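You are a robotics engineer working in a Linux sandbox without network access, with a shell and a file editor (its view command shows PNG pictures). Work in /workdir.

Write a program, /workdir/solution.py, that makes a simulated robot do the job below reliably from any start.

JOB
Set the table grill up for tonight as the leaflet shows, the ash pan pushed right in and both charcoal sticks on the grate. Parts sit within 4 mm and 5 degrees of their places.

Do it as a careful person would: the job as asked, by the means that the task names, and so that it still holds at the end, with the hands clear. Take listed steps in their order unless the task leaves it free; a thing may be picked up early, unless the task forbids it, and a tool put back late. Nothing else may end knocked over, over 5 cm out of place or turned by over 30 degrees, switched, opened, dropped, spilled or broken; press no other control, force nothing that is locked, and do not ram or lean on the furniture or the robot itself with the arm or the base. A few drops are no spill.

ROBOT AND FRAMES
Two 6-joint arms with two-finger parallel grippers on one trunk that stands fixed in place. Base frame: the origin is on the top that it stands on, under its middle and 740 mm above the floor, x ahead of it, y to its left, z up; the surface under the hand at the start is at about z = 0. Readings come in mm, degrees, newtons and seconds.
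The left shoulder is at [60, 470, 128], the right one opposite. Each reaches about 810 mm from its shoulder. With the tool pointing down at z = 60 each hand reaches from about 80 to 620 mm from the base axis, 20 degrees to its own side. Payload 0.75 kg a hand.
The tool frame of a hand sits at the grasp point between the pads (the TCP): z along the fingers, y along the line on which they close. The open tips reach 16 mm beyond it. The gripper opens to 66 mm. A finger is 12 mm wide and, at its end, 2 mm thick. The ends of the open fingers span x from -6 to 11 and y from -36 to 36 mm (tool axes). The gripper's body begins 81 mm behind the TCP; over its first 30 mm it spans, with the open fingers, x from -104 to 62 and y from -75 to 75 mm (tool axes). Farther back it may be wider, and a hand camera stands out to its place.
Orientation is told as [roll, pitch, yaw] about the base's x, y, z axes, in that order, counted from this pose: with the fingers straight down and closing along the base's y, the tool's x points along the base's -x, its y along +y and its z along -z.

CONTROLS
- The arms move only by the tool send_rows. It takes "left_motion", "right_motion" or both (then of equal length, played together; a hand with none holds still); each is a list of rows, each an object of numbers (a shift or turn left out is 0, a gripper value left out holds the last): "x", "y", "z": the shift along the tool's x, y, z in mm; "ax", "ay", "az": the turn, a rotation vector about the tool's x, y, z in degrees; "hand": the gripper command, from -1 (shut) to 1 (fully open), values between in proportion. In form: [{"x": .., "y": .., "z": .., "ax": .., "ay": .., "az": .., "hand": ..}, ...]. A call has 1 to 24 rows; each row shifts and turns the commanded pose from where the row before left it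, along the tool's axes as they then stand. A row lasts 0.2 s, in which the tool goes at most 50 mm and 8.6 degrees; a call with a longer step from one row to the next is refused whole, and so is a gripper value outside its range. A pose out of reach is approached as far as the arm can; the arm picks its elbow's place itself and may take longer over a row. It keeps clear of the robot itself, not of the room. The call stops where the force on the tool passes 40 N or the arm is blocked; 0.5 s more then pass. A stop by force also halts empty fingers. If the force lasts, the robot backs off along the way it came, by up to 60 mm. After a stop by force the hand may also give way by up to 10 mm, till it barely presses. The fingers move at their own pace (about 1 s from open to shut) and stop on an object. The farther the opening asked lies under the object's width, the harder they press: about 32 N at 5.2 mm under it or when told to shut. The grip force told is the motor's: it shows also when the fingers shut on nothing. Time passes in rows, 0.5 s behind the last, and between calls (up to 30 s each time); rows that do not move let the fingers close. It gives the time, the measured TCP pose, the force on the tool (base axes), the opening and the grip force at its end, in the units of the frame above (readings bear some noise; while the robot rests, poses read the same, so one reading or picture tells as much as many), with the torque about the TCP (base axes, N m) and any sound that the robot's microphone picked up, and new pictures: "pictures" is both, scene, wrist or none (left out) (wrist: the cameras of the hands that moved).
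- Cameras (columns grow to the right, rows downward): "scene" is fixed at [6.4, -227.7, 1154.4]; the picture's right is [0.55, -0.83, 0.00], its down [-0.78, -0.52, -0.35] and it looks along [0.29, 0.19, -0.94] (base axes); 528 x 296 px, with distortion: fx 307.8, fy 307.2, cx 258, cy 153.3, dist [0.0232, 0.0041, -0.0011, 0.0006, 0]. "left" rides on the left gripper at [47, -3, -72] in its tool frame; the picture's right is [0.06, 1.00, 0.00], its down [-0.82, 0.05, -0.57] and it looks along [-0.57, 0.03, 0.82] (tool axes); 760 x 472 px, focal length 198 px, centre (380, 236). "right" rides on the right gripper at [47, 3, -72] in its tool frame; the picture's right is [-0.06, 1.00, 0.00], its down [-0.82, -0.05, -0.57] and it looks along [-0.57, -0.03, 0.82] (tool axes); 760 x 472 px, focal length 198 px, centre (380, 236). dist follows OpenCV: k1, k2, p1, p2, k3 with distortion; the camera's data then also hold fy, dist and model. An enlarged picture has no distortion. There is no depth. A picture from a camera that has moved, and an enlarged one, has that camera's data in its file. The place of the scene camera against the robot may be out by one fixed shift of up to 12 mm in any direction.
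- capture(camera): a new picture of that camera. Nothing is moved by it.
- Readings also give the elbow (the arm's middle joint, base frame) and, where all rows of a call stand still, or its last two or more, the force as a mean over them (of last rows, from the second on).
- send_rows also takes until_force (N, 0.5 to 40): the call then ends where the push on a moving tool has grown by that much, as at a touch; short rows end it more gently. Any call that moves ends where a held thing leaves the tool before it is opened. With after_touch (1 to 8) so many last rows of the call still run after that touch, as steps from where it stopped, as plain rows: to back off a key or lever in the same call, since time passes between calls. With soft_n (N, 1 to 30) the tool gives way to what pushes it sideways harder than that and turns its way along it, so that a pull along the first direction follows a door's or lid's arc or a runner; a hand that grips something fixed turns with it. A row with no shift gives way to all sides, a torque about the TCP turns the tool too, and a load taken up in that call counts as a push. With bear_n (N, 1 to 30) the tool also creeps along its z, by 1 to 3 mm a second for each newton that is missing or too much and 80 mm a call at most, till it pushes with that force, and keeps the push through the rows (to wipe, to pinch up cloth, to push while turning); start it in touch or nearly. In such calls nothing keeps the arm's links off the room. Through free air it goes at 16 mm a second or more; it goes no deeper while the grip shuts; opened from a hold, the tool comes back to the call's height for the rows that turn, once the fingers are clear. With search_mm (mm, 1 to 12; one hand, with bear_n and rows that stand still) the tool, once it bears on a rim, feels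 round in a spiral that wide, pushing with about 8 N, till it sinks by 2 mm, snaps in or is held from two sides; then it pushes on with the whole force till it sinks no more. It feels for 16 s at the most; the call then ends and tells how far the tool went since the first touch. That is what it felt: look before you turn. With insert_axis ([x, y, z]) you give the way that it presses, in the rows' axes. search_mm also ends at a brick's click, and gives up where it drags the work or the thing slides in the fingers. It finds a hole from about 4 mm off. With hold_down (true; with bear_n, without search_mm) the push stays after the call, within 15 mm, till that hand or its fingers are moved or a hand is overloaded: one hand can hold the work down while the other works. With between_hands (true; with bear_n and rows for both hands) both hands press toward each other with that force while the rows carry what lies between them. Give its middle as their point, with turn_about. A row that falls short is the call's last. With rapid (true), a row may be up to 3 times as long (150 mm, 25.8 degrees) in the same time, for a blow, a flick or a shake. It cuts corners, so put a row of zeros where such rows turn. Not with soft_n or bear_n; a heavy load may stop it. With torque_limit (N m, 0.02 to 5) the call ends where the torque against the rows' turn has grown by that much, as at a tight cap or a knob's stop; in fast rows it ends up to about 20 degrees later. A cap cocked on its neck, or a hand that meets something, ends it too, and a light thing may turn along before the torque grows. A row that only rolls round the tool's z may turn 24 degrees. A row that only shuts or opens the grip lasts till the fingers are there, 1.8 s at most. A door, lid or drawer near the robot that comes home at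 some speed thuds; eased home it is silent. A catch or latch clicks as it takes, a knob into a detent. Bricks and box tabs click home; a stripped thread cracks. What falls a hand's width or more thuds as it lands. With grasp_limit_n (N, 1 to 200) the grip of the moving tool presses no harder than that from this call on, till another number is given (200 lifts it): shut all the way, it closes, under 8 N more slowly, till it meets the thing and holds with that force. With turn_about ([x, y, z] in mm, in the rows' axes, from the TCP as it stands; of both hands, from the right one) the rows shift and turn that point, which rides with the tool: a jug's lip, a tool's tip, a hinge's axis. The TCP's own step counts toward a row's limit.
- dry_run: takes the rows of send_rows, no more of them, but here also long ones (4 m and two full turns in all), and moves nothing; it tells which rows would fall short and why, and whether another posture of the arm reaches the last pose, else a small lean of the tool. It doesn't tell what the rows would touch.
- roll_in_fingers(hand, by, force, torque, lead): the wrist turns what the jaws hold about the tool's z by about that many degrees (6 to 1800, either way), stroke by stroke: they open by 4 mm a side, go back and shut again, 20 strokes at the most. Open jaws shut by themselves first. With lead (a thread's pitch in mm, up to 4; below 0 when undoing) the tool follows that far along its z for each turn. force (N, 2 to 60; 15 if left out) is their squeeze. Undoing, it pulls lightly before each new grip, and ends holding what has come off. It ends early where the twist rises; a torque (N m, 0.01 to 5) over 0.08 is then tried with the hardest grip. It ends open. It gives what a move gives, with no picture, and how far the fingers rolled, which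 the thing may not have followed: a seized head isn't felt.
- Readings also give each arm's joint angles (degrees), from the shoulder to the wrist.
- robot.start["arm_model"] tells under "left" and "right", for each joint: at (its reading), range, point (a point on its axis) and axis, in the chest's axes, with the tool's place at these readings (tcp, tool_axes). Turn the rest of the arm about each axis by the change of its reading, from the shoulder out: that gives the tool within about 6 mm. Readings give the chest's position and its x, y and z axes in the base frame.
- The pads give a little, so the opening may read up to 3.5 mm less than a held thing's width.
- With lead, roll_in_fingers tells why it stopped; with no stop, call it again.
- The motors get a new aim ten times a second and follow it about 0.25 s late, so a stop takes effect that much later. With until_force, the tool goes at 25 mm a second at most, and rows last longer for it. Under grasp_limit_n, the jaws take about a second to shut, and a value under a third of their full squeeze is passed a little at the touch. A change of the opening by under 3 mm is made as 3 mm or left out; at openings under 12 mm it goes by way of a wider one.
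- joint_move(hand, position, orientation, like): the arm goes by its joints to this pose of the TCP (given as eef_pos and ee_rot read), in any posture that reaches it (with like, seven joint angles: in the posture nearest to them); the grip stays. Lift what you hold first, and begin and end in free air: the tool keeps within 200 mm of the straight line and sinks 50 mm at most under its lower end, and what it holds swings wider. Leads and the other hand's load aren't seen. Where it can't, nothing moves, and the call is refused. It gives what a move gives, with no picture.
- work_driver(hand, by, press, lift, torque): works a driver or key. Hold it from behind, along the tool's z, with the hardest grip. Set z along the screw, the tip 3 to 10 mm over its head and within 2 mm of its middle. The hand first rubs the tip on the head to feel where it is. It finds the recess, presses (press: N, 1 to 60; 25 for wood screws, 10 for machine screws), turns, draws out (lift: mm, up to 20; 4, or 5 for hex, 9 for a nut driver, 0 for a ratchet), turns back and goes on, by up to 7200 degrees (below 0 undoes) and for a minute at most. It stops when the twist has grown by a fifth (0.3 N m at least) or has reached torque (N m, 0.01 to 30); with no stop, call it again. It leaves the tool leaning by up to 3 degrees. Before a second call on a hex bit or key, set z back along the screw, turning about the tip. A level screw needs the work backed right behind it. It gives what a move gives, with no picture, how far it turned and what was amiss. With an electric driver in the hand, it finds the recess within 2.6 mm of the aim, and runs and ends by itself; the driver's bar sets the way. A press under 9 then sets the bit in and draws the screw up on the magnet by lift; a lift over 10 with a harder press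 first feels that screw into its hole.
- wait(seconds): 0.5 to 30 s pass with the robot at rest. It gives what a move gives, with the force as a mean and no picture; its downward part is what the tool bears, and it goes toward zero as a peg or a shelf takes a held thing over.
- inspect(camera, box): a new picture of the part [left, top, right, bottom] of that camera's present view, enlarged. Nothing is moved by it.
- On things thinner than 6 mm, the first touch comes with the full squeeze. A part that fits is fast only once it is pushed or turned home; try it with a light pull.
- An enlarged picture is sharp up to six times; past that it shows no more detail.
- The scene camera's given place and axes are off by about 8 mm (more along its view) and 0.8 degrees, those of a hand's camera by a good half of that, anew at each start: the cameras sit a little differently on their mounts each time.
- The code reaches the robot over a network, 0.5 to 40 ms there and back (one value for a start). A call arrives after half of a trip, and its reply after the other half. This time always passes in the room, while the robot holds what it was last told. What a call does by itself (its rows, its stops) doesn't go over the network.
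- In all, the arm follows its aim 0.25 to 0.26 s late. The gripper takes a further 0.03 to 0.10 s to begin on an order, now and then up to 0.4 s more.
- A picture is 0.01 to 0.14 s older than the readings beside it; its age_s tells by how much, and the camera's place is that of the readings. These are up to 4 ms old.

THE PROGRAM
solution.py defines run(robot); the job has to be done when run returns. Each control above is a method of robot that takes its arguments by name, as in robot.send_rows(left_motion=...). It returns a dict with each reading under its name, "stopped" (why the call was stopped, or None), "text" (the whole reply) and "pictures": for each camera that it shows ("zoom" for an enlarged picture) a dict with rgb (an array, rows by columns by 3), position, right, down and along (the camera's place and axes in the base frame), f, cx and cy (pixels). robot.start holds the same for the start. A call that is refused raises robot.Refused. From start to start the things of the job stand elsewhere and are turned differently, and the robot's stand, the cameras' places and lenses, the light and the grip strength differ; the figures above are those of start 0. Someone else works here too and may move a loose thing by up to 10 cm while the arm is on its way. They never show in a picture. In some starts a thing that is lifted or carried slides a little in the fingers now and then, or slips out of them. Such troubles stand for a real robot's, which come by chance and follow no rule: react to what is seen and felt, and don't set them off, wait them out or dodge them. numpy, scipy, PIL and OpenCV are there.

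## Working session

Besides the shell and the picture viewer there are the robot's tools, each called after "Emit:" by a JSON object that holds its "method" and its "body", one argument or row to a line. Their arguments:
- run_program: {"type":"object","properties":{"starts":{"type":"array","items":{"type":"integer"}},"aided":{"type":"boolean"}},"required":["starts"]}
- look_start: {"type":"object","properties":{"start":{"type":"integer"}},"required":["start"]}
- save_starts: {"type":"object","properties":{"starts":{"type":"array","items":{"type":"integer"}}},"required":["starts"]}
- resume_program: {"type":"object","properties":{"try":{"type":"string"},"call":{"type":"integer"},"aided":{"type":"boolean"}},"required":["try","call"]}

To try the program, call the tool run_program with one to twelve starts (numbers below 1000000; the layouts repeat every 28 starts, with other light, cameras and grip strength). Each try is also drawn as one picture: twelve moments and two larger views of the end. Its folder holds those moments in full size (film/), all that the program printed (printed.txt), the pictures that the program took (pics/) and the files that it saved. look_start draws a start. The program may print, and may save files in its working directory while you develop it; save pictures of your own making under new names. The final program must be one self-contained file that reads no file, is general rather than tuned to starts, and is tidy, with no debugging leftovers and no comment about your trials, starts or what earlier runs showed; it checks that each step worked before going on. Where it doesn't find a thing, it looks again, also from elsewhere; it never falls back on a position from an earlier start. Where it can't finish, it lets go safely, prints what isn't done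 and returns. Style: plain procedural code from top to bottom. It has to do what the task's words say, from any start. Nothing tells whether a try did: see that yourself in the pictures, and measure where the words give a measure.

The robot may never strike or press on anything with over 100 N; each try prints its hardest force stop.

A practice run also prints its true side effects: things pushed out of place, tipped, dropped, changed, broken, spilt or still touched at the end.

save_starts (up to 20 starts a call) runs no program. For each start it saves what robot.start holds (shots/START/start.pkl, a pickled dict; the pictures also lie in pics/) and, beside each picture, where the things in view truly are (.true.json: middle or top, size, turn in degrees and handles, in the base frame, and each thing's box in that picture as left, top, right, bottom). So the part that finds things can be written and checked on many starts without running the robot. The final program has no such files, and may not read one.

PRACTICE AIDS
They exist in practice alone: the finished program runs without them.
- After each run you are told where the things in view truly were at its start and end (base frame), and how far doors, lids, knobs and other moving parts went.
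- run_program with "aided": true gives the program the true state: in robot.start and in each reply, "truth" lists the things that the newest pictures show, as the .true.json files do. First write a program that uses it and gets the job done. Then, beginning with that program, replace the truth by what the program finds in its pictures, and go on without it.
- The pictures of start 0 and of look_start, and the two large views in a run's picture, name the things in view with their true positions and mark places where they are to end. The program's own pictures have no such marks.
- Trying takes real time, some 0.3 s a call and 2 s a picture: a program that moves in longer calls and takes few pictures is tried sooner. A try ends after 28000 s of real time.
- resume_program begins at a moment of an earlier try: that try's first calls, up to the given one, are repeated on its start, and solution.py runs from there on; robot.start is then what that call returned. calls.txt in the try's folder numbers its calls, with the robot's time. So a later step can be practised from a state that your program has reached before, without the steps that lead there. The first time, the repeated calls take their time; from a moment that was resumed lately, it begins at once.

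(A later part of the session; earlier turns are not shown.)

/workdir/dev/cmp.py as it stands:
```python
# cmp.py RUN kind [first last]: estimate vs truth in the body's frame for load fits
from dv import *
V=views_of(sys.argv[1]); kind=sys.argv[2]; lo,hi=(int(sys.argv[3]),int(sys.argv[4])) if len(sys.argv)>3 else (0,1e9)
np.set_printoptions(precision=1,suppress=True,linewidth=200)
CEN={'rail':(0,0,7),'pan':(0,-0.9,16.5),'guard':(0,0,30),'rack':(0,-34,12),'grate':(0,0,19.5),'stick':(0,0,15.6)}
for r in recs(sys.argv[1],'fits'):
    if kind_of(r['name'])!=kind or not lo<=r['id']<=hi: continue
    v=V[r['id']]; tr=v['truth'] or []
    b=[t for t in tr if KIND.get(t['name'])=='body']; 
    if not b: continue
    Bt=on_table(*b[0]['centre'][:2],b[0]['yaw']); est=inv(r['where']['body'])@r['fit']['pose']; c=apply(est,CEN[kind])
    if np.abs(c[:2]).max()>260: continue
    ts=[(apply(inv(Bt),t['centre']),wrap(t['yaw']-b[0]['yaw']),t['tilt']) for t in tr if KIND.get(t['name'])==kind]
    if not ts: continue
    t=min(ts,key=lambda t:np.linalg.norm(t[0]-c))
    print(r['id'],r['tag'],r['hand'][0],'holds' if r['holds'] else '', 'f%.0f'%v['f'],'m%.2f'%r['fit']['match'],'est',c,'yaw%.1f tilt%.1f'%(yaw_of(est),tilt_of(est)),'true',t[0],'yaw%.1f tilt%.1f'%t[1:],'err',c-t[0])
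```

```bash
cd /workdir/dev; export OMP_NUM_THREADS=1 OPENBLAS_NUM_THREADS=1; python3 cmp.py 032_start206 pan | tail -12 | cut -c1-200; grep -n -A22 "at pan 0" ../runs/032_start206/log.txt | tail -26 | cut -c1-150; echo; grep -h "sits pan" ../runs/032_*/log.txt | cut -c1-110
```

```text
31 load l holds f198 m0.78 est [   0.5 -174.5   46.4] yaw0.2 tilt0.1 true [   0.2 -178.5   47. ] yaw0.0 tilt1.0 err [ 0.4  4.1 -0.6]
32 load l holds f198 m0.79 est [  -0.2 -154.9   46.3] yaw0.2 tilt0.2 true [  -0.4 -158.2   47. ] yaw0.0 tilt1.0 err [ 0.2  3.2 -0.7]
33 load l holds f198 m0.70 est [   0.1 -100.1   47. ] yaw-0.1 tilt0.2 true [   0.1 -102.6   48. ] yaw0.0 tilt1.0 err [ 0.   2.5 -1. ]
34 load l holds f198 m0.72 est [  1.2 -42.9  45.4] yaw-0.4 tilt0.6 true [  1.1 -44.9  46. ] yaw0.0 tilt1.0 err [ 0.1  2.  -0.6]
35 load l holds f198 m0.70 est [  0.1 -29.7  44.1] yaw-0.1 tilt0.3 true [  0.2 -31.8  45. ] yaw0.0 tilt0.0 err [-0.   2.1 -0.9]
36 observe l  f198 m0.83 est [  0.2 -29.7  44.2] yaw-0.3 tilt0.3 true [  0.2 -31.8  45. ] yaw0.0 tilt0.0 err [ 0.1  2.1 -0.8]
122 observe l  f380 m0.70 est [  0.5 -32.1  43.8] yaw-0.2 tilt1.1 true [ -0.4 -34.   45. ] yaw0.0 tilt0.0 err [ 0.9  1.8 -1.2]
71-125 t286 ease [ 0.8  0.5  0.5 -0.2 -0.1  0.2] [-2.5  8.5  0.1]
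72-126 t287 observe body #34 0.85/0.85/124 [-0.3  0.2  0.8  0.5 -0.   0.1]
73-126 t287 load pan #34 0.72/0.55/73 [ 0.1 -0.1 -0.2  0.  -0.1 -0.1]
74:126 t287 at pan 0 [-1.2  0.6  1.3  0.6 -0.1  0.4] 1.0
75-128 t288 settled pan [ 0.4 -0.2 -0.1  0.1 -0.  -0.2]
76-129 t290 ease [ 3.  -0.8 -0.7  0.2 -0.3 -0. ] [-7.2 11.5  1.8]
77-130 t291 observe body #35 0.86/0.86/171 [0.  0.3 0.1 0.1 0.  0.1]
78-130 t291 load pan #35 0.70/0.48/68 [-0.1  0.1  0.7  0.2  0.1  0. ]
79-130 t291 down pan 0 [-0.2 -0.7  0.4  0.2  0.2  0.1] -0.6
80-136 t297 observe body #36 0.85/0.80/335 [-0.  -0.1 -0.3 -0.2 -0.   0. ]
81-136 t297 observe pan #36 0.83/0.73/103 [ 0.3  0.7 -0.3 -0.  -0.3 -0.3]
82-136 t297 sits pan [-0.3 -0.7  0.3  0.   0.3  0.3] [1.2 0.6] 0.83
83-136 t297 plan grate left [ 0.  0. -1.]
84-139 t310 observe grate #37 0.88/0.84/535 [ 0.1  0.3  0.1  0.3 -0.2 -0.1]
85-141 t312 observe grate #38 0.86/0.78/468 [-0.3 -0.3 -0.2  0.  -0.   0.1]
86-142 t314 ease [ 0.6  0.1  0.   0.   0.  -0.1] [ 1.7 -1.2  4.8]
87-143 t315 ease [ 0.3  0.5 -0.3  0.   0.1 -0.1] [ 1.7 -0.9  5. ]
88-144 t316 observe grate #39 0.78/0.69/415 [ 0.3  0.1 -0.2 -0.   0.1 -0. ]
89-145 t317 shut grate [0.1 0.4 0.2] 7.6
90-148 t321 load grate #40 0.76/0.73/414 [-0.1 -0.1  0.1 -0.1  0.   0.3]
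91-151 t331 load grate #41 0.78/0.80/415 [-0.1  0.1  0.1 -0.1 -0.1 -0.1]
92-151 t331 observe body #41 0.89/0.89/147 [-0.1 -2.4 -1.  -1.5  0.   0.2]
93-155 t334 settled grate [-0.6 -0.2  1.1 -0.2 -0.  -0. ]
94-156 t336 ease [ 0.1  0.3 -1.2  0.2 -0.1 -0.1] [ 5.  -6.2  0.2]
95-157 t336 observe body #42 0.91/0.88/168 [-0.1  2.6  1.2  1.2  0.   0.1]
96-157 t336 load grate #42 0.82/0.85/415 [ 0.  -0.   0.1 -0.1 -0.   0. ]

110 t255 sits pan [-0.2 -1.1 -0.2 -1.   0.4  0.3] [1.5 1.9] 0.82
347 t651 sits pan [-0.1  0.5  0.2 -0.1  0.6 -0.2] [0.9 0.9] 0.86
531 t950 sits pan [ 0.  0.  0.  0.  0. -0.] [0. 0.] 0.0
534 t959 sits pan [-0.3 -1.2  0.2 -1.9  0.3 -0.1] [1.4 2.8] 0.91
240 t448 sits pan [ 1.2 -0.1  0.5  2.   0.   0. ] [1.9 3.1] 0.83
373 t706 sits pan [ 0.6  0.1  0.  -0.5  0.3  1.7] [3.1 0.9] 0.76
635 t1137 sits pan [ 1.1 -0.  -1.   0.1  0.1  0.4] [1.7 1.1] 0.83
107 t240 sits pan [ 1.1 -0.8  0.2 -0.1 -0.2 -0.2] [1.7 0.5] 0.84
171 t385 sits pan [ 1.1  0.   0.5  0.   0.1 -0. ] [1.2 0.6] 0.92
333 t691 sits pan [ 0.9 -1.7  0.1  0.5 -0.3  0. ] [2.2 1.1] 0.87
498 t977 sits pan [ 1.3  0.   1.1  0.4 -0.2  0.2] [1.5 1.9] 0.75
202 t448 sits pan [-0.1 -0.8 -0.1 -0.9 -0.3 -0.3] [1.2 1.5] 0.9
650 t1154 sits pan [ 0.   0.   0.1  0.  -0.5 -0. ] [0.3 0.6] 0.87
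112 t250 sits pan [-0.9 -1.1 -0.1 -0.9  0.4  0.3] [1.9 1.7] 0.86
435 t786 sits pan [-0.8 -0.3  0.6  0.3 -0.3  0.2] [1.3 1.3] 0.73
132 t295 sits pan [ 1.  -0.3  0.8  0.1  0.   0.1] [1.2 1. ] 0.88
433 t781 sits pan [ 1.2 -0.   0.7  0.  -0.5 -0. ] [1.3 1.2] 0.89
109 t252 sits pan [ 0.4 -0.   0.5  1.8 -0.2 -0.3] [1.4 3. ] 0.82
409 t759 sits pan [ 0.8 -2.8 -0.3 -1.1  0.1  0.1] [3.1 1.9] 0.86
120 t295 sits pan [ 0.4 -0.7 -0.  -0.7  0.  -0. ] [0.9 1. ] 0.89
460 t819 sits pan [-0.  -0.2  1.3 -0.1  0.6 -0. ] [0.3 2. ] 0.85
134 t301 sits pan [ 1.2 -1.2 -0.2 -1.2 -0.2 -0.3] [2.2 1.9] 0.86
430 t778 sits pan [ 1.1 -0.4  0.  -0.2 -0.2  0.1] [1.3 0.5] 0.8
136 t297 sits pan [-0.3 -0.7  0.3  0.   0.3  0.3] [1.2 0.6] 0.83
438 t815 sits pan [-0.6  1.4  0.7 -1.   0.5  0.2] [2.2 2. ] 0.7
```

```bash
cd /workdir/dev; export OMP_NUM_THREADS=1 OPENBLAS_NUM_THREADS=1; grep -n -E "rail 2|vantage" ../runs/032_start184/log.txt | awk -F: '$1>300' | grep -v observe | cut -c1-150 | head -80; python3 cmp.py 032_start184 rail | tail -50 | cut -c1-200
```

```text
317:498 t910 plan rail 2 right [ 0.5  0.  -0.9]
323:511 t934 shut rail 2 [-0.5  0.7 -0.2] 13.2
324:514 t937 load rail 2 #134 0.85/0.83/108 [ 0.  -0.4 -0.   0.   0.1  0.2]
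325:517 t946 load rail 2 #135 0.88/0.85/108 [ 0.   0.2  0.2 -0.  -0.1 -0.1]
327:517 t946 vantage left [ 12.8   6.6  88.5  49.6  83.7 -82. ] 2.4 [ -87. -307.  272.]
329:519 t952 cross rail 2 #136 0.82/0.78/194 [-1.9 -0.4 -2.7 -0.   0.3 -0. ]
330:519 t952 merged rail 2 #136 0.82/0.78/194 [-1.6  0.  -2.4  0.   0.4 -0. ]
331:522 t955 settled rail 2 [-0.2  0.1 -0.2  0.   0.1 -0. ]
334:524 t957 load rail 2 #137 0.89/0.86/106 [ 3.5 -0.   3.9 -0.  -0.3 -0. ]
336:525 t958 cross rail 2 #138 0.83/0.78/193 [-4.6 -0.2 -4.1 -0.3  0.   0.1]
337:525 t958 merged rail 2 #138 0.83/0.78/193 [-3.2  0.  -3.3  0.   0.3  0. ]
338:525 t958 at rail 2 0 [-0.7 -1.4  2.  -0.2  0.1  0.5] -1.8
339:529 t962 settled rail 2 [ 0.3  1.8  3.2  0.5 -0.   0.1]
342:531 t964 load rail 2 #139 0.90/0.88/107 [ 3.5 -0.   3.4  0.   0.4 -0.1]
344:532 t964 cross rail 2 #140 0.87/0.82/126 [-5.1 -0.8 -3.7  0.1  0.1 -0. ]
345:532 t964 merged rail 2 #140 0.87/0.82/126 [-4.   0.  -3.1  0.   0.4 -0. ]
346:532 t964 down rail 2 0 [ 0.8 -0.  -0.5  0.2  0.2  0.4] 0.9
350:539 t972 sits rail 2 [ 0.5 -1.3  0.3 -3.4  0.   0.2] [1.8 0.8] 0.89
351:540 t977 vantage right [ 73.3  33.7  25.1 -21.7 105.5 124.8] 1.24 [154. -69. 380.]
354:543 t987 sits rail 2 [ 0.6 -1.4  0.3 -3.7  0.   0.2] [1.9 0.9] 0.86
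355:543 t987 vantage right [ 43.    9.7  65.2  20.2  79.9 122.3] 0.97 [ 55.  81. 406.]
358:546 t993 sits rail 2 [ 0.5 -0.5  0.2 -1.3  0.   0.2] [1.1 0.4] 0.8
369:561 t1023 vantage left [ 19.2  -2.  104.2  62.5  66.1  86.4] 2.86 [ -33. -218.  342.]
411:610 t1093 vantage right [ 77.2  -3.4  90.2 -33.9  70.2 -23. ] 2.53 [189. 115. 344.]
436:633 t1128 vantage right [ 76.4   7.9  38.8 -16.7 107.2 118.3] 14.57 [248.  37. 512.]
443:635 t1137 sits rail 2 [ 0.3  0.1 -0.1 -0.2 -0.  -0.3] [0.7 0.1] 0.84
17 observe r  f198 m0.81 est [ 57.  234.5   7.3] yaw-87.6 tilt0.3 true [ 53.8 234.3   7. ] yaw93.0 tilt0.0 err [3.1 0.2 0.3]
27 observe r  f198 m0.76 est [127.3 220.4   7.5] yaw-118.5 tilt0.2 true [127.1 221.5   7. ] yaw62.0 tilt0.0 err [ 0.3 -1.   0.5]
31 observe r holds f198 m0.89 est [127.3 220.5   6.8] yaw-118.3 tilt0.0 true [127.1 221.5   7. ] yaw62.0 tilt0.0 err [ 0.2 -0.9 -0.2]
33 observe r  f198 m0.94 est [127.7 221.4   8.6] yaw-118.4 tilt0.0 true [127.1 221.5   7. ] yaw62.0 tilt0.0 err [ 0.7 -0.   1.6]
34 observe r  f198 m0.95 est [128.2 222.5   9.3] yaw-118.4 tilt0.3 true [127.1 221.5   7. ] yaw62.0 tilt0.0 err [1.1 1.  2.3]
35 observe r  f198 m0.97 est [128.4 222.7   9.7] yaw-118.4 tilt0.5 true [127.1 221.5   7. ] yaw62.0 tilt0.0 err [1.4 1.3 2.7]
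36 load r holds f198 m0.88 est [127.3 223.2  63.9] yaw-118.2 tilt0.3 true [125.7 221.   62. ] yaw62.0 tilt0.0 err [1.6 2.3 1.9]
37 load r holds f198 m0.83 est [150.5 217.8  62.7] yaw116.0 tilt0.2 true [149.9 221.1  61. ] yaw-64.0 tilt0.0 err [ 0.6 -3.3  1.7]
38 observe r  f198 m0.86 est [150.9 219.9   8.3] yaw116.6 tilt0.2 true [150.3 222.1   7. ] yaw-63.0 tilt0.0 err [ 0.6 -2.1  1.3]
43 observe r  f198 m0.90 est [ 66.  209.9   8.1] yaw130.5 tilt0.3 true [ 64.4 210.    7. ] yaw-49.0 tilt0.0 err [ 1.5 -0.1  1.1]
47 observe r holds f198 m0.74 est [ 67.4 209.5   8.1] yaw130.2 tilt0.2 true [ 64.4 210.    7. ] yaw-49.0 tilt0.0 err [ 2.9 -0.5  1.1]
72 observe r  f198 m0.84 est [ 66.9 209.8   8.4] yaw130.1 tilt0.3 true [ 64.4 210.    7. ] yaw-49.0 tilt0.0 err [ 2.4 -0.2  1.4]
88 observe l  f198 m0.81 est [-244.2  255.1    7.7] yaw-91.0 tilt0.3 true [-246.7  253.7    7. ] yaw-91.0 tilt0.0 err [2.5 1.4 0.7]
90 observe l  f198 m0.71 est [ 66.6 208.9   9.2] yaw130.2 tilt0.3 true [ 64.4 210.    7. ] yaw-49.0 tilt0.0 err [ 2.1 -1.1  2.2]
99 observe r  f198 m0.84 est [ 67.3 209.2   8.4] yaw130.2 tilt0.3 true [ 64.4 210.    7. ] yaw-49.0 tilt0.0 err [ 2.9 -0.8  1.4]
113 observe r  f198 m0.78 est [-244.7  256.3    7.8] yaw-91.1 tilt0.3 true [-246.7  253.7    7. ] yaw-91.0 tilt0.0 err [2.  2.6 0.8]
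114 observe r  f198 m0.80 est [-244.2  256.     8. ] yaw-91.0 tilt0.6 true [-246.7  253.7    7. ] yaw-91.0 tilt0.0 err [2.5 2.3 1. ]
115 observe r  f198 m0.85 est [-244.5  255.8    8.3] yaw-91.0 tilt0.7 true [-246.7  253.7    7. ] yaw-91.0 tilt0.0 err [2.1 2.1 1.3]
116 load r holds f198 m0.91 est [-245.1  257.6   66.2] yaw-91.4 tilt25.9 true [-245.4  255.5   69. ] yaw-90.0 tilt26.0 err [ 0.3  2.1 -2.8]
123 load r holds f198 m0.80 est [  1.7  36.3 155. ] yaw-179.9 tilt0.4 true [ -2.6  37.  153. ] yaw-179.0 tilt0.0 err [ 4.4 -0.8  2. ]
124 cross l  f731 m0.86 est [ -2.5  37.4 154.3] yaw-179.8 tilt0.3 true [ -2.6  37.  154. ] yaw-179.0 tilt0.0 err [0.1 0.4 0.3]
124 merged l  f731 m0.86 est [ -2.5  37.5 154.2] yaw-179.8 tilt0.3 true [ -2.6  37.  154. ] yaw-179.0 tilt0.0 err [0.1 0.5 0.2]
125 load r holds f198 m0.90 est [  1.6  37.2 136.9] yaw-179.8 tilt1.2 true [  1.5  37.3 135. ] yaw-180.0 tilt1.0 err [ 0.1 -0.1  1.9]
126 cross l  f754 m0.86 est [  1.4  38.1 135.1] yaw-179.8 tilt0.3 true [  1.5  37.3 135. ] yaw-180.0 tilt1.0 err [-0.1  0.8  0.1]
126 merged l  f754 m0.86 est [  1.4  37.5 135.5] yaw-179.8 tilt0.3 true [  1.5  37.3 135. ] yaw-180.0 tilt1.0 err [-0.1  0.2  0.5]
127 load r holds f198 m0.87 est [  0.   36.5 125.1] yaw-179.9 tilt0.3 true [ -0.6  36.7 124. ] yaw-180.0 tilt0.0 err [ 0.7 -0.1  1.1]
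128 cross l  f748 m0.82 est [ -0.3  38.2 123.2] yaw-179.9 tilt0.5 true [ -0.6  36.7 124. ] yaw-180.0 tilt0.0 err [ 0.3  1.5 -0.8]
128 merged l  f748 m0.82 est [ -0.2  36.7 124.1] yaw-179.9 tilt0.5 true [ -0.6  36.7 124. ] yaw-180.0 tilt0.0 err [0.4 0.  0.1]
129 observe r  f198 m0.86 est [ -0.1  36.1 124.4] yaw179.9 tilt2.0 true [ -0.6  36.7 124. ] yaw-180.0 tilt0.0 err [ 0.6 -0.6  0.4]
131 observe r  f198 m0.93 est [ 66.8 209.2   6.5] yaw130.2 tilt0.1 true [ 64.4 210.    7. ] yaw-49.0 tilt0.0 err [ 2.3 -0.8 -0.5]
132 observe r  f198 m0.91 est [ 66.2 210.1   7.8] yaw130.1 tilt0.2 true [ 64.4 210.    7. ] yaw-49.0 tilt0.0 err [1.7 0.1 0.8]
133 observe r  f198 m0.87 est [ 65.4 210.7   8.6] yaw130.2 tilt0.3 true [ 64.4 210.    7. ] yaw-49.0 tilt0.0 err [1.  0.7 1.6]
134 load r holds f198 m0.85 est [ 65.7 211.3  65.3] yaw129.9 tilt0.1 true [ 64.4 210.   63. ] yaw-50.0 tilt0.0 err [1.2 1.3 2.3]
135 load r holds f198 m0.88 est [ -0.5 -36.3 154.4] yaw179.7 tilt0.4 true [  1.8 -35.9 153. ] yaw0.0 tilt1.0 err [-2.3 -0.4  1.4]
136 cross l  f591 m0.82 est [  0.8 -36.6 152. ] yaw179.8 tilt0.5 true [  1.6 -36.8 152. ] yaw0.0 tilt0.0 err [-0.8  0.2  0. ]
136 merged l  f591 m0.82 est [  0.7 -37.1 152.2] yaw179.8 tilt0.5 true [  1.6 -36.8 152. ] yaw0.0 tilt0.0 err [-0.9 -0.2  0.2]
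137 load r holds f198 m0.89 est [ -3.7 -35.4 138. ] yaw179.4 tilt0.1 true [  1.8 -35.9 134. ] yaw0.0 tilt0.0 err [-5.5  0.5  4. ]
138 cross l  f588 m0.83 est [  0.9 -35.2 133.8] yaw179.5 tilt0.3 true [  1.8 -35.9 134. ] yaw0.0 tilt0.0 err [-0.9  0.7 -0.2]
138 merged l  f588 m0.83 est [  0.7 -35.6 134. ] yaw179.5 tilt0.3 true [  1.8 -35.9 134. ] yaw0.0 tilt0.0 err [-1.1  0.3 -0. ]
139 load r holds f198 m0.90 est [ -5.6 -36.9 127.8] yaw179.6 tilt0.2 true [ -0.3 -36.5 124. ] yaw0.0 tilt0.0 err [-5.3 -0.4  3.8]
140 cross l  f584 m0.87 est [ -0.6 -36.2 124.1] yaw179.5 tilt0.3 true [ -0.3 -36.5 124. ] yaw0.0 tilt0.0 err [-0.2  0.3  0.1]
140 merged l  f584 m0.87 est [ -0.8 -37.  124.5] yaw179.6 tilt0.3 true [ -0.3 -36.5 124. ] yaw0.0 tilt0.0 err [-0.5 -0.5  0.5]
141 observe r  f198 m0.89 est [ -0.5 -36.1 123.7] yaw179.8 tilt3.4 true [ -0.3 -36.5 124. ] yaw0.0 tilt0.0 err [-0.2  0.4 -0.3]
141 observe r  f198 m0.86 est [ -0.6 -36.  123.7] yaw179.8 tilt3.7 true [ -0.3 -36.5 124. ] yaw0.0 tilt0.0 err [-0.2  0.5 -0.3]
141 observe r  f198 m0.80 est [ -0.5 -36.6 123.8] yaw179.8 tilt1.3 true [ -0.3 -36.5 124. ] yaw0.0 tilt0.0 err [-0.2 -0.2 -0.2]
171 observe r  f632 m0.96 est [ -0.1  36.3 124.2] yaw-179.8 tilt0.1 true [ -0.6  36.7 124. ] yaw-179.0 tilt0.0 err [ 0.5 -0.3  0.2]
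171 observe r  f632 m0.84 est [ -0.3 -37.1 124.1] yaw-179.7 tilt0.2 true [ -0.3 -36.5 124. ] yaw0.0 tilt0.0 err [ 0.1 -0.6  0.1]
```

```bash
cd /workdir/dev; export OMP_NUM_THREADS=1 OPENBLAS_NUM_THREADS=1; R=$(grep -l "down rail 2 7" ../runs/032_*/log.txt); echo $R; awk '$1>=410 && $1<=516' $R | grep -v -E "ease|anchor" | cut -c1-130; python3 cmp.py $(basename $(dirname $R)) rail | tail -66 | grep -v observe | cut -c1-170
```

```text
../runs/032_start187/log.txt
410 t804 observe body #123 0.91/0.84/230 [ 0.  -0.6 -0.2 -0.1  0.  -0.1]
410 t804 load rail 2 #123 0.88/0.85/114 [-0.  -0.   0.1  0.   0.   0. ]
411 t805 cross rail 2 #124 0.85/0.82/218 [-0.6 -0.1 -0.4 -0.1 -0.2 -0. ]
411 t805 merged rail 2 #124 0.85/0.82/218 [-0.6 -0.  -0.3 -0.  -0.1 -0. ]
415 t809 settled rail 2 [-1.  -1.  -6.8 -0.7  0.4  0.2]
418 t812 observe body #125 0.87/0.75/212 [ 0.1  0.3  0.1 -0.1 -0.1  0. ]
418 t812 load rail 2 #125 0.93/0.90/111 [ 5.5  0.1  3.8  0.   0.4 -0.1]
419 t814 cross rail 2 #126 0.90/0.86/215 [-5.4  0.1 -3.7 -0.1 -0.4 -0. ]
419 t814 merged rail 2 #126 0.90/0.86/215 [-5.   0.  -3.6 -0.  -0.3 -0. ]
419 t814 at rail 2 1 [-1.2  0.6  2.4  0.3 -0.1  0.4] -2.1
423 t817 settled rail 2 [-0.3 -0.9 -2.2 -0.4 -0.   0.1]
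427 t821 observe body #127 0.88/0.76/198 [-0.1  0.  -0.1 -0.  -0.2  0. ]
427 t821 load rail 2 #127 0.93/0.92/111 [ 5.4 -0.   3.7  0.   0.4  0.1]
428 t822 cross rail 2 #128 0.83/0.76/131 [-4.8  0.3 -3.8 -0.1 -0.2 -0. ]
428 t822 merged rail 2 #128 0.83/0.76/131 [-4.3  0.  -3.6 -0.  -0.1 -0. ]
428 t822 down rail 2 0 [-1.7  0.3  0.1  0.3 -0.2  0.1] 0.4
430 t824 observe body #129 0.88/0.82/209 [-0.4 -0.1 -0.2  0.   0.   0. ]
430 t824 load rail 2 #129 0.91/0.87/112 [ 4.2 -0.1  2.7  0.   0.6 -0. ]
431 t826 cross rail 2 #130 0.88/0.76/217 [-4.6 -1.3 -3.3 -0.  -1.  -0. ]
431 t826 merged rail 2 #130 0.88/0.76/217 [-4.5 -0.  -2.7 -0.  -0.8 -0. ]
435 t829 settled rail 2 [-1.3 -0.9 -3.5 -0.4  0.2 -0.1]
439 t834 observe body #131 0.87/0.74/189 [ 0.  -0.1 -0.1 -0.2 -0.3  0. ]
439 t834 load rail 2 #131 0.92/0.91/112 [ 4.4  0.   3.3  0.   0.8 -0.1]
440 t834 cross rail 2 #132 0.91/0.85/212 [-4.6 -1.4 -4.  -0.  -0.6 -0.1]
440 t834 merged rail 2 #132 0.91/0.85/212 [-4.7 -0.  -3.3 -0.  -0.5 -0. ]
440 t834 down rail 2 1 [ 0.6 -2.1 -7.9 -0.9  0.1  0.3] 8.1
442 t836 observe body #133 0.89/0.85/194 [-0.   0.1 -0.   0.  -0.1 -0. ]
442 t836 load rail 2 #133 0.92/0.88/112 [ 4.8  0.   3.2 -0.   0.7  0. ]
443 t837 cross rail 2 #134 0.92/0.90/215 [-4.5 -1.4 -3.9 -0.1 -0.8 -0. ]
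443 t837 merged rail 2 #134 0.92/0.90/215 [-4.5 -0.  -3.2 -0.  -0.7 -0. ]
447 t841 settled rail 2 [ 0.2 -0.5 -5.2 -0.4  0.2  0.1]
451 t845 observe body #135 0.88/0.78/190 [-0.2 -0.3 -0.2 -0.1 -0.1  0. ]
451 t845 load rail 2 #135 0.89/0.83/116 [-0.1  0.   1.7 -0.   1.8  0.1]
452 t846 cross rail 2 #136 0.91/0.86/183 [-0.3  1.  -1.1 -0.   0.3  0.1]
452 t846 merged rail 2 #136 0.91/0.86/183 [ 0.   0.  -1.4  0.   0.3  0. ]
452 t846 down rail 2 2 [ 0.4 -1.4 -4.3 -0.5 -1.9  0.1] 8.3
454 t848 observe body #137 0.90/0.87/207 [ 0.1 -0.1  0.1  0.   0.   0. ]
454 t848 load rail 2 #137 0.87/0.84/116 [ 0.5  0.1  1.5  0.  -0.  -0.1]
455 t849 cross rail 2 #138 0.91/0.87/214 [-0.8 -1.8 -1.9 -0.1  0.1 -0. ]
455 t849 merged rail 2 #138 0.91/0.87/214 [-1.3 -0.  -1.1 -0.   0.2 -0. ]
459 t853 settled rail 2 [-0.7 -0.3 -1.3 -0.2  0.1  0. ]
463 t857 observe body #139 0.87/0.80/208 [ 0.   0.2 -0.1 -0.1 -0.1  0. ]
463 t857 load rail 2 #139 0.87/0.84/117 [ 0.3  0.   0.4  0.  -0.4 -0. ]
464 t858 cross rail 2 #140 0.90/0.85/170 [-0.8  0.1 -0.8 -0.  -1.2 -0. ]
464 t858 merged rail 2 #140 0.90/0.85/170 [-0.6 -0.  -0.8  0.  -1.2 -0. ]
464 t858 down rail 2 3 [-0.4  0.8 -4.5 -0.9  2.1  0.1] 8.9
466 t860 observe body #141 0.91/0.87/200 [-0.  -0.3 -0.2  0.  -0.  -0. ]
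466 t860 load rail 2 #141 0.93/0.90/113 [ 5.6 -0.1  2.9 -0.   0.5 -0.1]
467 t861 cross rail 2 #142 0.93/0.89/215 [-5.6  0.3 -3.1 -0.1 -0.8 -0. ]
467 t861 merged rail 2 #142 0.93/0.89/215 [-5.  -0.  -3.   0.  -0.7 -0. ]
471 t864 settled rail 2 [-0.3 -1.4 -4.  -0.4  0.2 -0. ]
475 t869 observe body #143 0.90/0.84/195 [-0.1 -0.3 -0.1 -0.2 -0.2 -0. ]
475 t869 load rail 2 #143 0.91/0.89/113 [ 4.6  0.   3.3 -0.   0.8  0.1]
476 t870 cross rail 2 #144 0.92/0.88/205 [-5.4  0.2 -3.3 -0.1 -0.5 -0. ]
476 t870 merged rail 2 #144 0.92/0.88/205 [-4.9 -0.  -3.3  0.  -0.4 -0. ]
476 t870 down rail 2 4 [-0.4 -2.7 -8.  -1.2  0.1  0.1] 8.2
478 t872 observe body #145 0.91/0.87/206 [-0.1  0.3 -0.   0.1 -0.   0. ]
478 t872 load rail 2 #145 0.91/0.89/113 [ 5.5  0.   2.8 -0.   0.9  0. ]
479 t873 cross rail 2 #146 0.84/0.64/217 [-4.6 -1.6 -3.7  0.  -1.  -0. ]
479 t873 merged rail 2 #146 0.84/0.64/217 [-4.6 -0.  -3.1  0.  -0.8 -0. ]
483 t876 settled rail 2 [ 0.2 -0.8 -2.6 -0.3  0.1  0.2]
487 t880 observe body #147 0.86/0.75/198 [-0.1 -0.1 -0.  -0.1 -0.3  0. ]
487 t880 load rail 2 #147 0.89/0.83/117 [-0.   0.   1.8 -0.   1.4  0.1]
488 t881 cross rail 2 #148 0.88/0.79/182 [-0.6  2.1 -0.7 -0.   0.3  0.1]
488 t881 merged rail 2 #148 0.88/0.79/182 [ 0.1  0.  -1.4 -0.   0.3  0. ]
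488 t881 down rail 2 5 [ 0.5 -0.7 -4.1 -0.5 -1.9  0. ] 8.0
490 t883 observe body #149 0.89/0.84/207 [-0.   0.3 -0.   0.   0.   0. ]
490 t883 load rail 2 #149 0.88/0.81/117 [-0.3 -0.1  0.3 -0.   0.3  0. ]
491 t884 cross rail 2 #150 0.93/0.90/212 [-0.4 -1.4 -1.1 -0.1 -0.3 -0. ]
491 t884 merged rail 2 #150 0.93/0.90/212 [-0.8 -0.  -0.5 -0.  -0.3 -0. ]
495 t888 settled rail 2 [-0.4 -2.2 -2.2 -0.4  0.2  0.1]
499 t892 observe body #151 0.89/0.80/203 [ 0.  -0.1 -0.1 -0.1  0.  -0. ]
499 t892 load rail 2 #151 0.92/0.90/115 [ 5.2  0.1  3.5 -0.   1.2 -0.1]
500 t893 cross rail 2 #152 0.87/0.77/203 [-4.8 -1.4 -4.  -0.1 -0.8 -0.1]
500 t893 merged rail 2 #152 0.87/0.77/203 [-4.8 -0.  -3.3  0.  -0.7 -0. ]
500 t893 down rail 2 6 [-0.4 -3.8 -7.9 -1.3  0.   0.2] 8.2
502 t895 observe body #153 0.90/0.87/219 [ 0.1 -0.2 -0.1  0.  -0.1 -0. ]
502 t895 load rail 2 #153 0.89/0.87/115 [ 5.   0.1  3.6 -0.   0.6  0.1]
503 t896 cross rail 2 #154 0.92/0.90/215 [-4.8 -1.6 -4.3 -0.  -0.8 -0.1]
503 t896 merged rail 2 #154 0.92/0.90/215 [-4.9 -0.  -3.5 -0.  -0.6 -0. ]
507 t900 settled rail 2 [ 0.5 -1.3 -4.3 -0.5  0.1 -0.1]
511 t904 observe body #155 0.90/0.84/210 [-0.3  0.   0.1 -0.1 -0.2  0. ]
511 t904 load rail 2 #155 0.89/0.84/117 [ 0.4  0.   1.8  0.  -0.1  0.1]
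512 t905 cross rail 2 #156 0.85/0.78/135 [-0.5  2.4 -1.3 -0.1  0.1  0. ]
512 t905 merged rail 2 #156 0.85/0.78/135 [ 0.2  0.  -2.1 -0.   0.1  0. ]
512 t905 down rail 2 7 [-0.6  0.8 -0.2 -0.6 -0.2 -0.1] 0.7
110 cross l  f592 m0.83 est [ -1.8 -36.2 137.5] yaw-0.0 tilt0.3 true [ -1.2 -35.8 138. ] yaw0.0 tilt0.0 err [-0.5 -0.4 -0.5]
110 merged l  f592 m0.83 est [ -1.8 -36.  137.7] yaw-0.0 tilt0.3 true [ -1.2 -35.8 138. ] yaw0.0 tilt0.0 err [-0.5 -0.2 -0.3]
111 load r holds f198 m0.92 est [ -0.  -36.8 126.1] yaw0.1 tilt1.0 true [  0.  -36.4 124. ] yaw0.0 tilt0.0 err [-0.1 -0.4  2.1]
112 cross l  f591 m0.82 est [ -0.1 -36.7 124. ] yaw0.1 tilt0.1 true [  0.  -36.4 124. ] yaw0.0 tilt0.0 err [-0.2 -0.3 -0. ]
112 merged l  f591 m0.82 est [ -0.1 -36.8 123.9] yaw0.1 tilt0.1 true [  0.  -36.4 124. ] yaw0.0 tilt0.0 err [-0.2 -0.4 -0.1]
119 load r holds f198 m0.88 est [ -1.9  38.5 160.2] yaw0.0 tilt0.4 true [ -4.3  39.1 158. ] yaw0.0 tilt0.0 err [ 2.3 -0.5  2.2]
120 cross l  f746 m0.92 est [ -3.7  37.1 159.4] yaw0.3 tilt0.4 true [ -4.3  39.1 160. ] yaw0.0 tilt1.0 err [ 0.5 -2.  -0.6]
120 merged l  f746 m0.92 est [ -4.3  38.8 160. ] yaw0.3 tilt0.4 true [ -4.3  39.1 160. ] yaw0.0 tilt1.0 err [ 0.  -0.2 -0. ]
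121 load r holds f198 m0.86 est [  0.2  38.9 143.8] yaw-0.4 tilt0.8 true [ -1.1  39.2 143. ] yaw0.0 tilt1.0 err [ 1.3 -0.3  0.8]
122 cross l  f772 m0.93 est [  0.2  37.5 142.6] yaw-0.4 tilt0.7 true [ -1.1  39.2 143. ] yaw0.0 tilt1.0 err [ 1.3 -1.7 -0.4]
122 merged l  f772 m0.93 est [ -0.3  39.  143.2] yaw-0.4 tilt0.7 true [ -1.1  39.2 143. ] yaw0.0 tilt1.0 err [ 0.8 -0.2  0.2]
123 load r holds f198 m0.88 est [  0.1  38.1 172. ] yaw-0.2 tilt1.5 true [  0.2  38.6 172. ] yaw0.0 tilt2.0 err [-0.  -0.5  0. ]
124 cross l  f714 m0.85 est [ -0.4  38.1 172. ] yaw-0.2 tilt1.4 true [  0.2  38.6 172. ] yaw0.0 tilt2.0 err [-0.5 -0.5  0. ]
124 merged l  f714 m0.85 est [ -0.4  38.3 172.1] yaw-0.2 tilt1.4 true [  0.2  38.6 172. ] yaw0.0 tilt2.0 err [-0.6 -0.3  0.1]
125 load r holds f198 m0.93 est [  6.6  36.5 137.6] yaw-0.4 tilt0.6 true [  0.9  36.8 134. ] yaw0.0 tilt0.0 err [ 5.7 -0.3  3.6]
126 cross l  f772 m0.90 est [  1.1  36.5 133.6] yaw-0.4 tilt0.3 true [  1.2  35.8 134. ] yaw0.0 tilt0.0 err [-0.1  0.7 -0.4]
126 merged l  f772 m0.90 est [  1.2  36.5 133.6] yaw-0.4 tilt0.3 true [  1.2  35.8 134. ] yaw0.0 tilt0.0 err [-0.1  0.7 -0.4]
127 load r holds f198 m0.93 est [  6.5  36.6 127.7] yaw-0.1 tilt0.5 true [  0.9  36.8 124. ] yaw0.0 tilt0.0 err [ 5.6 -0.2  3.7]
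128 cross l  f772 m0.83 est [  1.7  36.9 124. ] yaw-0.1 tilt0.3 true [  0.9  36.8 124. ] yaw0.0 tilt0.0 err [ 0.8  0.2 -0. ]
128 merged l  f772 m0.83 est [  1.8  36.7 123.9] yaw-0.1 tilt0.3 true [  0.9  36.8 124. ] yaw0.0 tilt0.0 err [ 0.9 -0.  -0.1]
129 load r holds f198 m0.91 est [  4.3  39.3 150.9] yaw-0.5 tilt1.0 true [ -1.1  39.2 148. ] yaw0.0 tilt1.0 err [5.4 0.1 2.9]
130 cross l  f772 m0.88 est [ -0.5  38.  148.2] yaw-0.5 tilt0.9 true [ -1.1  39.2 149. ] yaw0.0 tilt1.0 err [ 0.7 -1.2 -0.8]
130 merged l  f772 m0.88 est [ -0.8  39.3 148.6] yaw-0.5 tilt0.9 true [ -1.1  39.2 149. ] yaw0.0 tilt1.0 err [ 0.3  0.1 -0.4]
131 load r holds f198 m0.92 est [  4.6  38.9 135.3] yaw-0.3 tilt1.1 true [ -1.1  39.2 132. ] yaw0.0 tilt1.0 err [ 5.7 -0.3  3.3]
132 cross l  f772 m0.91 est [ -0.2  37.6 131.3] yaw-0.3 tilt0.9 true [ -1.1  39.2 132. ] yaw0.0 tilt1.0 err [ 1.  -1.6 -0.7]
132 merged l  f772 m0.91 est [ -0.6  39.  131.9] yaw-0.3 tilt0.9 true [ -1.1  39.2 132. ] yaw0.0 tilt1.0 err [ 0.6 -0.2 -0.1]
133 load r holds f198 m0.92 est [  4.7  38.7 144.2] yaw-0.2 tilt0.9 true [ -0.8  38.3 141. ] yaw0.0 tilt1.0 err [5.5 0.4 3.2]
134 cross l  f768 m0.92 est [  0.1  37.4 140.3] yaw-0.2 tilt0.4 true [ -0.8  38.3 141. ] yaw0.0 tilt1.0 err [ 0.8 -0.9 -0.7]
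134 merged l  f768 m0.92 est [ -0.3  38.8 140.9] yaw-0.2 tilt0.4 true [ -0.8  38.3 141. ] yaw0.0 tilt1.0 err [ 0.4  0.5 -0.1]
135 load r holds f198 m0.89 est [ -0.1  38.2 129.8] yaw-0.2 tilt1.7 true [ -1.7  37.9 128. ] yaw0.0 tilt2.0 err [1.6 0.3 1.8]
136 cross l  f772 m0.91 est [ -0.4  39.3 128.8] yaw-0.1 tilt2.0 true [ -1.7  37.9 128. ] yaw0.0 tilt2.0 err [1.3 1.4 0.8]
136 merged l  f772 m0.91 est [ -0.1  38.3 128.3] yaw-0.1 tilt2.0 true [ -1.7  37.9 128. ] yaw0.0 tilt2.0 err [1.6 0.4 0.3]
137 load r holds f198 m0.87 est [ -2.   34.5 141.7] yaw-0.3 tilt0.1 true [ -3.4  34.  140. ] yaw0.0 tilt0.0 err [1.4 0.4 1.7]
138 cross l  f772 m0.91 est [ -3.   32.9 139.9] yaw-0.3 tilt0.2 true [ -3.4  34.  141. ] yaw0.0 tilt0.0 err [ 0.5 -1.2 -1.1]
138 merged l  f772 m0.91 est [ -3.5  34.7 140.7] yaw-0.3 tilt0.2 true [ -3.4  34.  141. ] yaw0.0 tilt0.0 err [-0.1  0.7 -0.3]
139 load r holds f198 m0.87 est [  1.   36.1 129.3] yaw-0.0 tilt1.3 true [  0.3  35.5 128. ] yaw0.0 tilt2.0 err [0.7 0.6 1.3]
140 cross l  f767 m0.90 est [  0.1  36.1 128.5] yaw-0.1 tilt2.3 true [  0.3  35.5 128. ] yaw0.0 tilt2.0 err [-0.2  0.7  0.5]
140 merged l  f767 m0.90 est [  0.1  36.1 128.5] yaw-0.1 tilt2.3 true [  0.3  35.5 128. ] yaw0.0 tilt2.0 err [-0.2  0.6  0.5]
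141 load r holds f198 m0.93 est [  6.   38.8 145.3] yaw-0.4 tilt1.0 true [  0.2  38.6 142. ] yaw0.0 tilt1.0 err [5.8 0.2 3.3]
142 cross l  f773 m0.93 est [  0.2  39.1 142.4] yaw-0.4 tilt0.6 true [  0.2  38.6 142. ] yaw0.0 tilt1.0 err [0.1 0.5 0.4]
142 merged l  f773 m0.93 est [  0.4  38.9 142.3] yaw-0.4 tilt0.6 true [  0.2  38.6 142. ] yaw0.0 tilt1.0 err [0.2 0.3 0.3]
143 load r holds f198 m0.91 est [  5.7  39.5 135.3] yaw-0.1 tilt1.4 true [  0.7  39.9 132. ] yaw0.0 tilt1.0 err [ 5.  -0.5  3.3]
144 cross l  f772 m0.92 est [  0.3  39.8 132. ] yaw-0.1 tilt1.2 true [  0.7  39.9 132. ] yaw0.0 tilt1.0 err [-0.5 -0.2  0. ]
144 merged l  f772 m0.92 est [  0.4  39.6 132. ] yaw-0.1 tilt1.2 true [  0.7  39.9 132. ] yaw0.0 tilt1.0 err [-0.4 -0.4 -0. ]
145 load r holds f198 m0.91 est [  4.6  38.3 148.8] yaw-0.4 tilt1.5 true [ -0.8  38.3 146. ] yaw0.0 tilt1.0 err [5.4 0.  2.8]
146 cross l  f767 m0.84 est [ -0.3  36.9 145.4] yaw-0.4 tilt1.1 true [ -0.8  38.3 146. ] yaw0.0 tilt1.0 err [ 0.4 -1.4 -0.6]
146 merged l  f767 m0.84 est [ -0.8  38.4 146. ] yaw-0.4 tilt1.1 true [ -0.8  38.3 146. ] yaw0.0 tilt1.0 err [-0.   0.1  0. ]
147 load r holds f198 m0.89 est [ -0.4  37.5 129.6] yaw-0.1 tilt1.7 true [ -1.7  37.9 128. ] yaw0.0 tilt2.0 err [ 1.3 -0.4  1.6]
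148 cross l  f772 m0.88 est [ -0.8  39.7 129. ] yaw0.0 tilt2.0 true [ -1.7  37.9 128. ] yaw0.0 tilt2.0 err [0.9 1.8 1. ]
148 merged l  f772 m0.88 est [ -0.2  37.7 128.1] yaw0.0 tilt2.0 true [ -1.7  37.9 128. ] yaw0.0 tilt2.0 err [ 1.5 -0.2  0.1]
149 load r holds f198 m0.88 est [  0.2  40.8 143.2] yaw-0.3 tilt0.6 true [ -0.9  41.4 143. ] yaw0.0 tilt1.0 err [ 1.1 -0.6  0.2]
150 cross l  f772 m0.93 est [ -0.1  39.5 142.2] yaw-0.3 tilt0.5 true [ -0.9  41.4 143. ] yaw0.0 tilt1.0 err [ 0.8 -1.9 -0.8]
150 merged l  f772 m0.93 est [ -0.5  40.9 142.7] yaw-0.3 tilt0.5 true [ -0.9  41.4 143. ] yaw0.0 tilt1.0 err [ 0.4 -0.5 -0.3]
151 load r holds f198 m0.92 est [  5.7  40.5 135.3] yaw-0.1 tilt1.6 true [ -0.5  40.5 132. ] yaw0.0 tilt1.0 err [ 6.2 -0.   3.3]
152 cross l  f772 m0.87 est [  0.8  39.3 131.3] yaw-0.2 tilt1.3 true [  0.4  40.9 132. ] yaw0.0 tilt1.0 err [ 0.5 -1.6 -0.7]
152 merged l  f772 m0.87 est [  0.4  40.6 131.9] yaw-0.2 tilt1.3 true [  0.4  40.9 132. ] yaw0.0 tilt1.0 err [ 0.1 -0.2 -0.1]
153 load r holds f198 m0.89 est [  3.7  34.9 144.8] yaw0.0 tilt0.8 true [ -2.5  34.4 141. ] yaw0.0 tilt1.0 err [6.2 0.5 3.8]
154 cross l  f772 m0.92 est [ -1.4  33.4 140.9] yaw0.0 tilt0.3 true [ -2.5  34.4 142. ] yaw0.0 tilt1.0 err [ 1.1 -1.  -1.1]
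154 merged l  f772 m0.92 est [ -1.9  35.  141.6] yaw0.0 tilt0.3 true [ -2.5  34.4 142. ] yaw0.0 tilt1.0 err [ 0.6  0.6 -0.4]
155 load r holds f198 m0.89 est [  0.4  35.9 126.6] yaw0.1 tilt0.7 true [ -1.  36. 125.] yaw0.0 tilt1.0 err [ 1.4 -0.1  1.6]
156 cross l  f773 m0.85 est [ -0.1  38.4 125.2] yaw0.1 tilt0.6 true [ -1.  36. 124.] yaw0.0 tilt1.0 err [0.9 2.3 1.2]
156 merged l  f773 m0.85 est [  0.6  36.1 124.2] yaw0.1 tilt0.6 true [ -1.  36. 124.] yaw0.0 tilt1.0 err [1.6 0.1 0.2]
```

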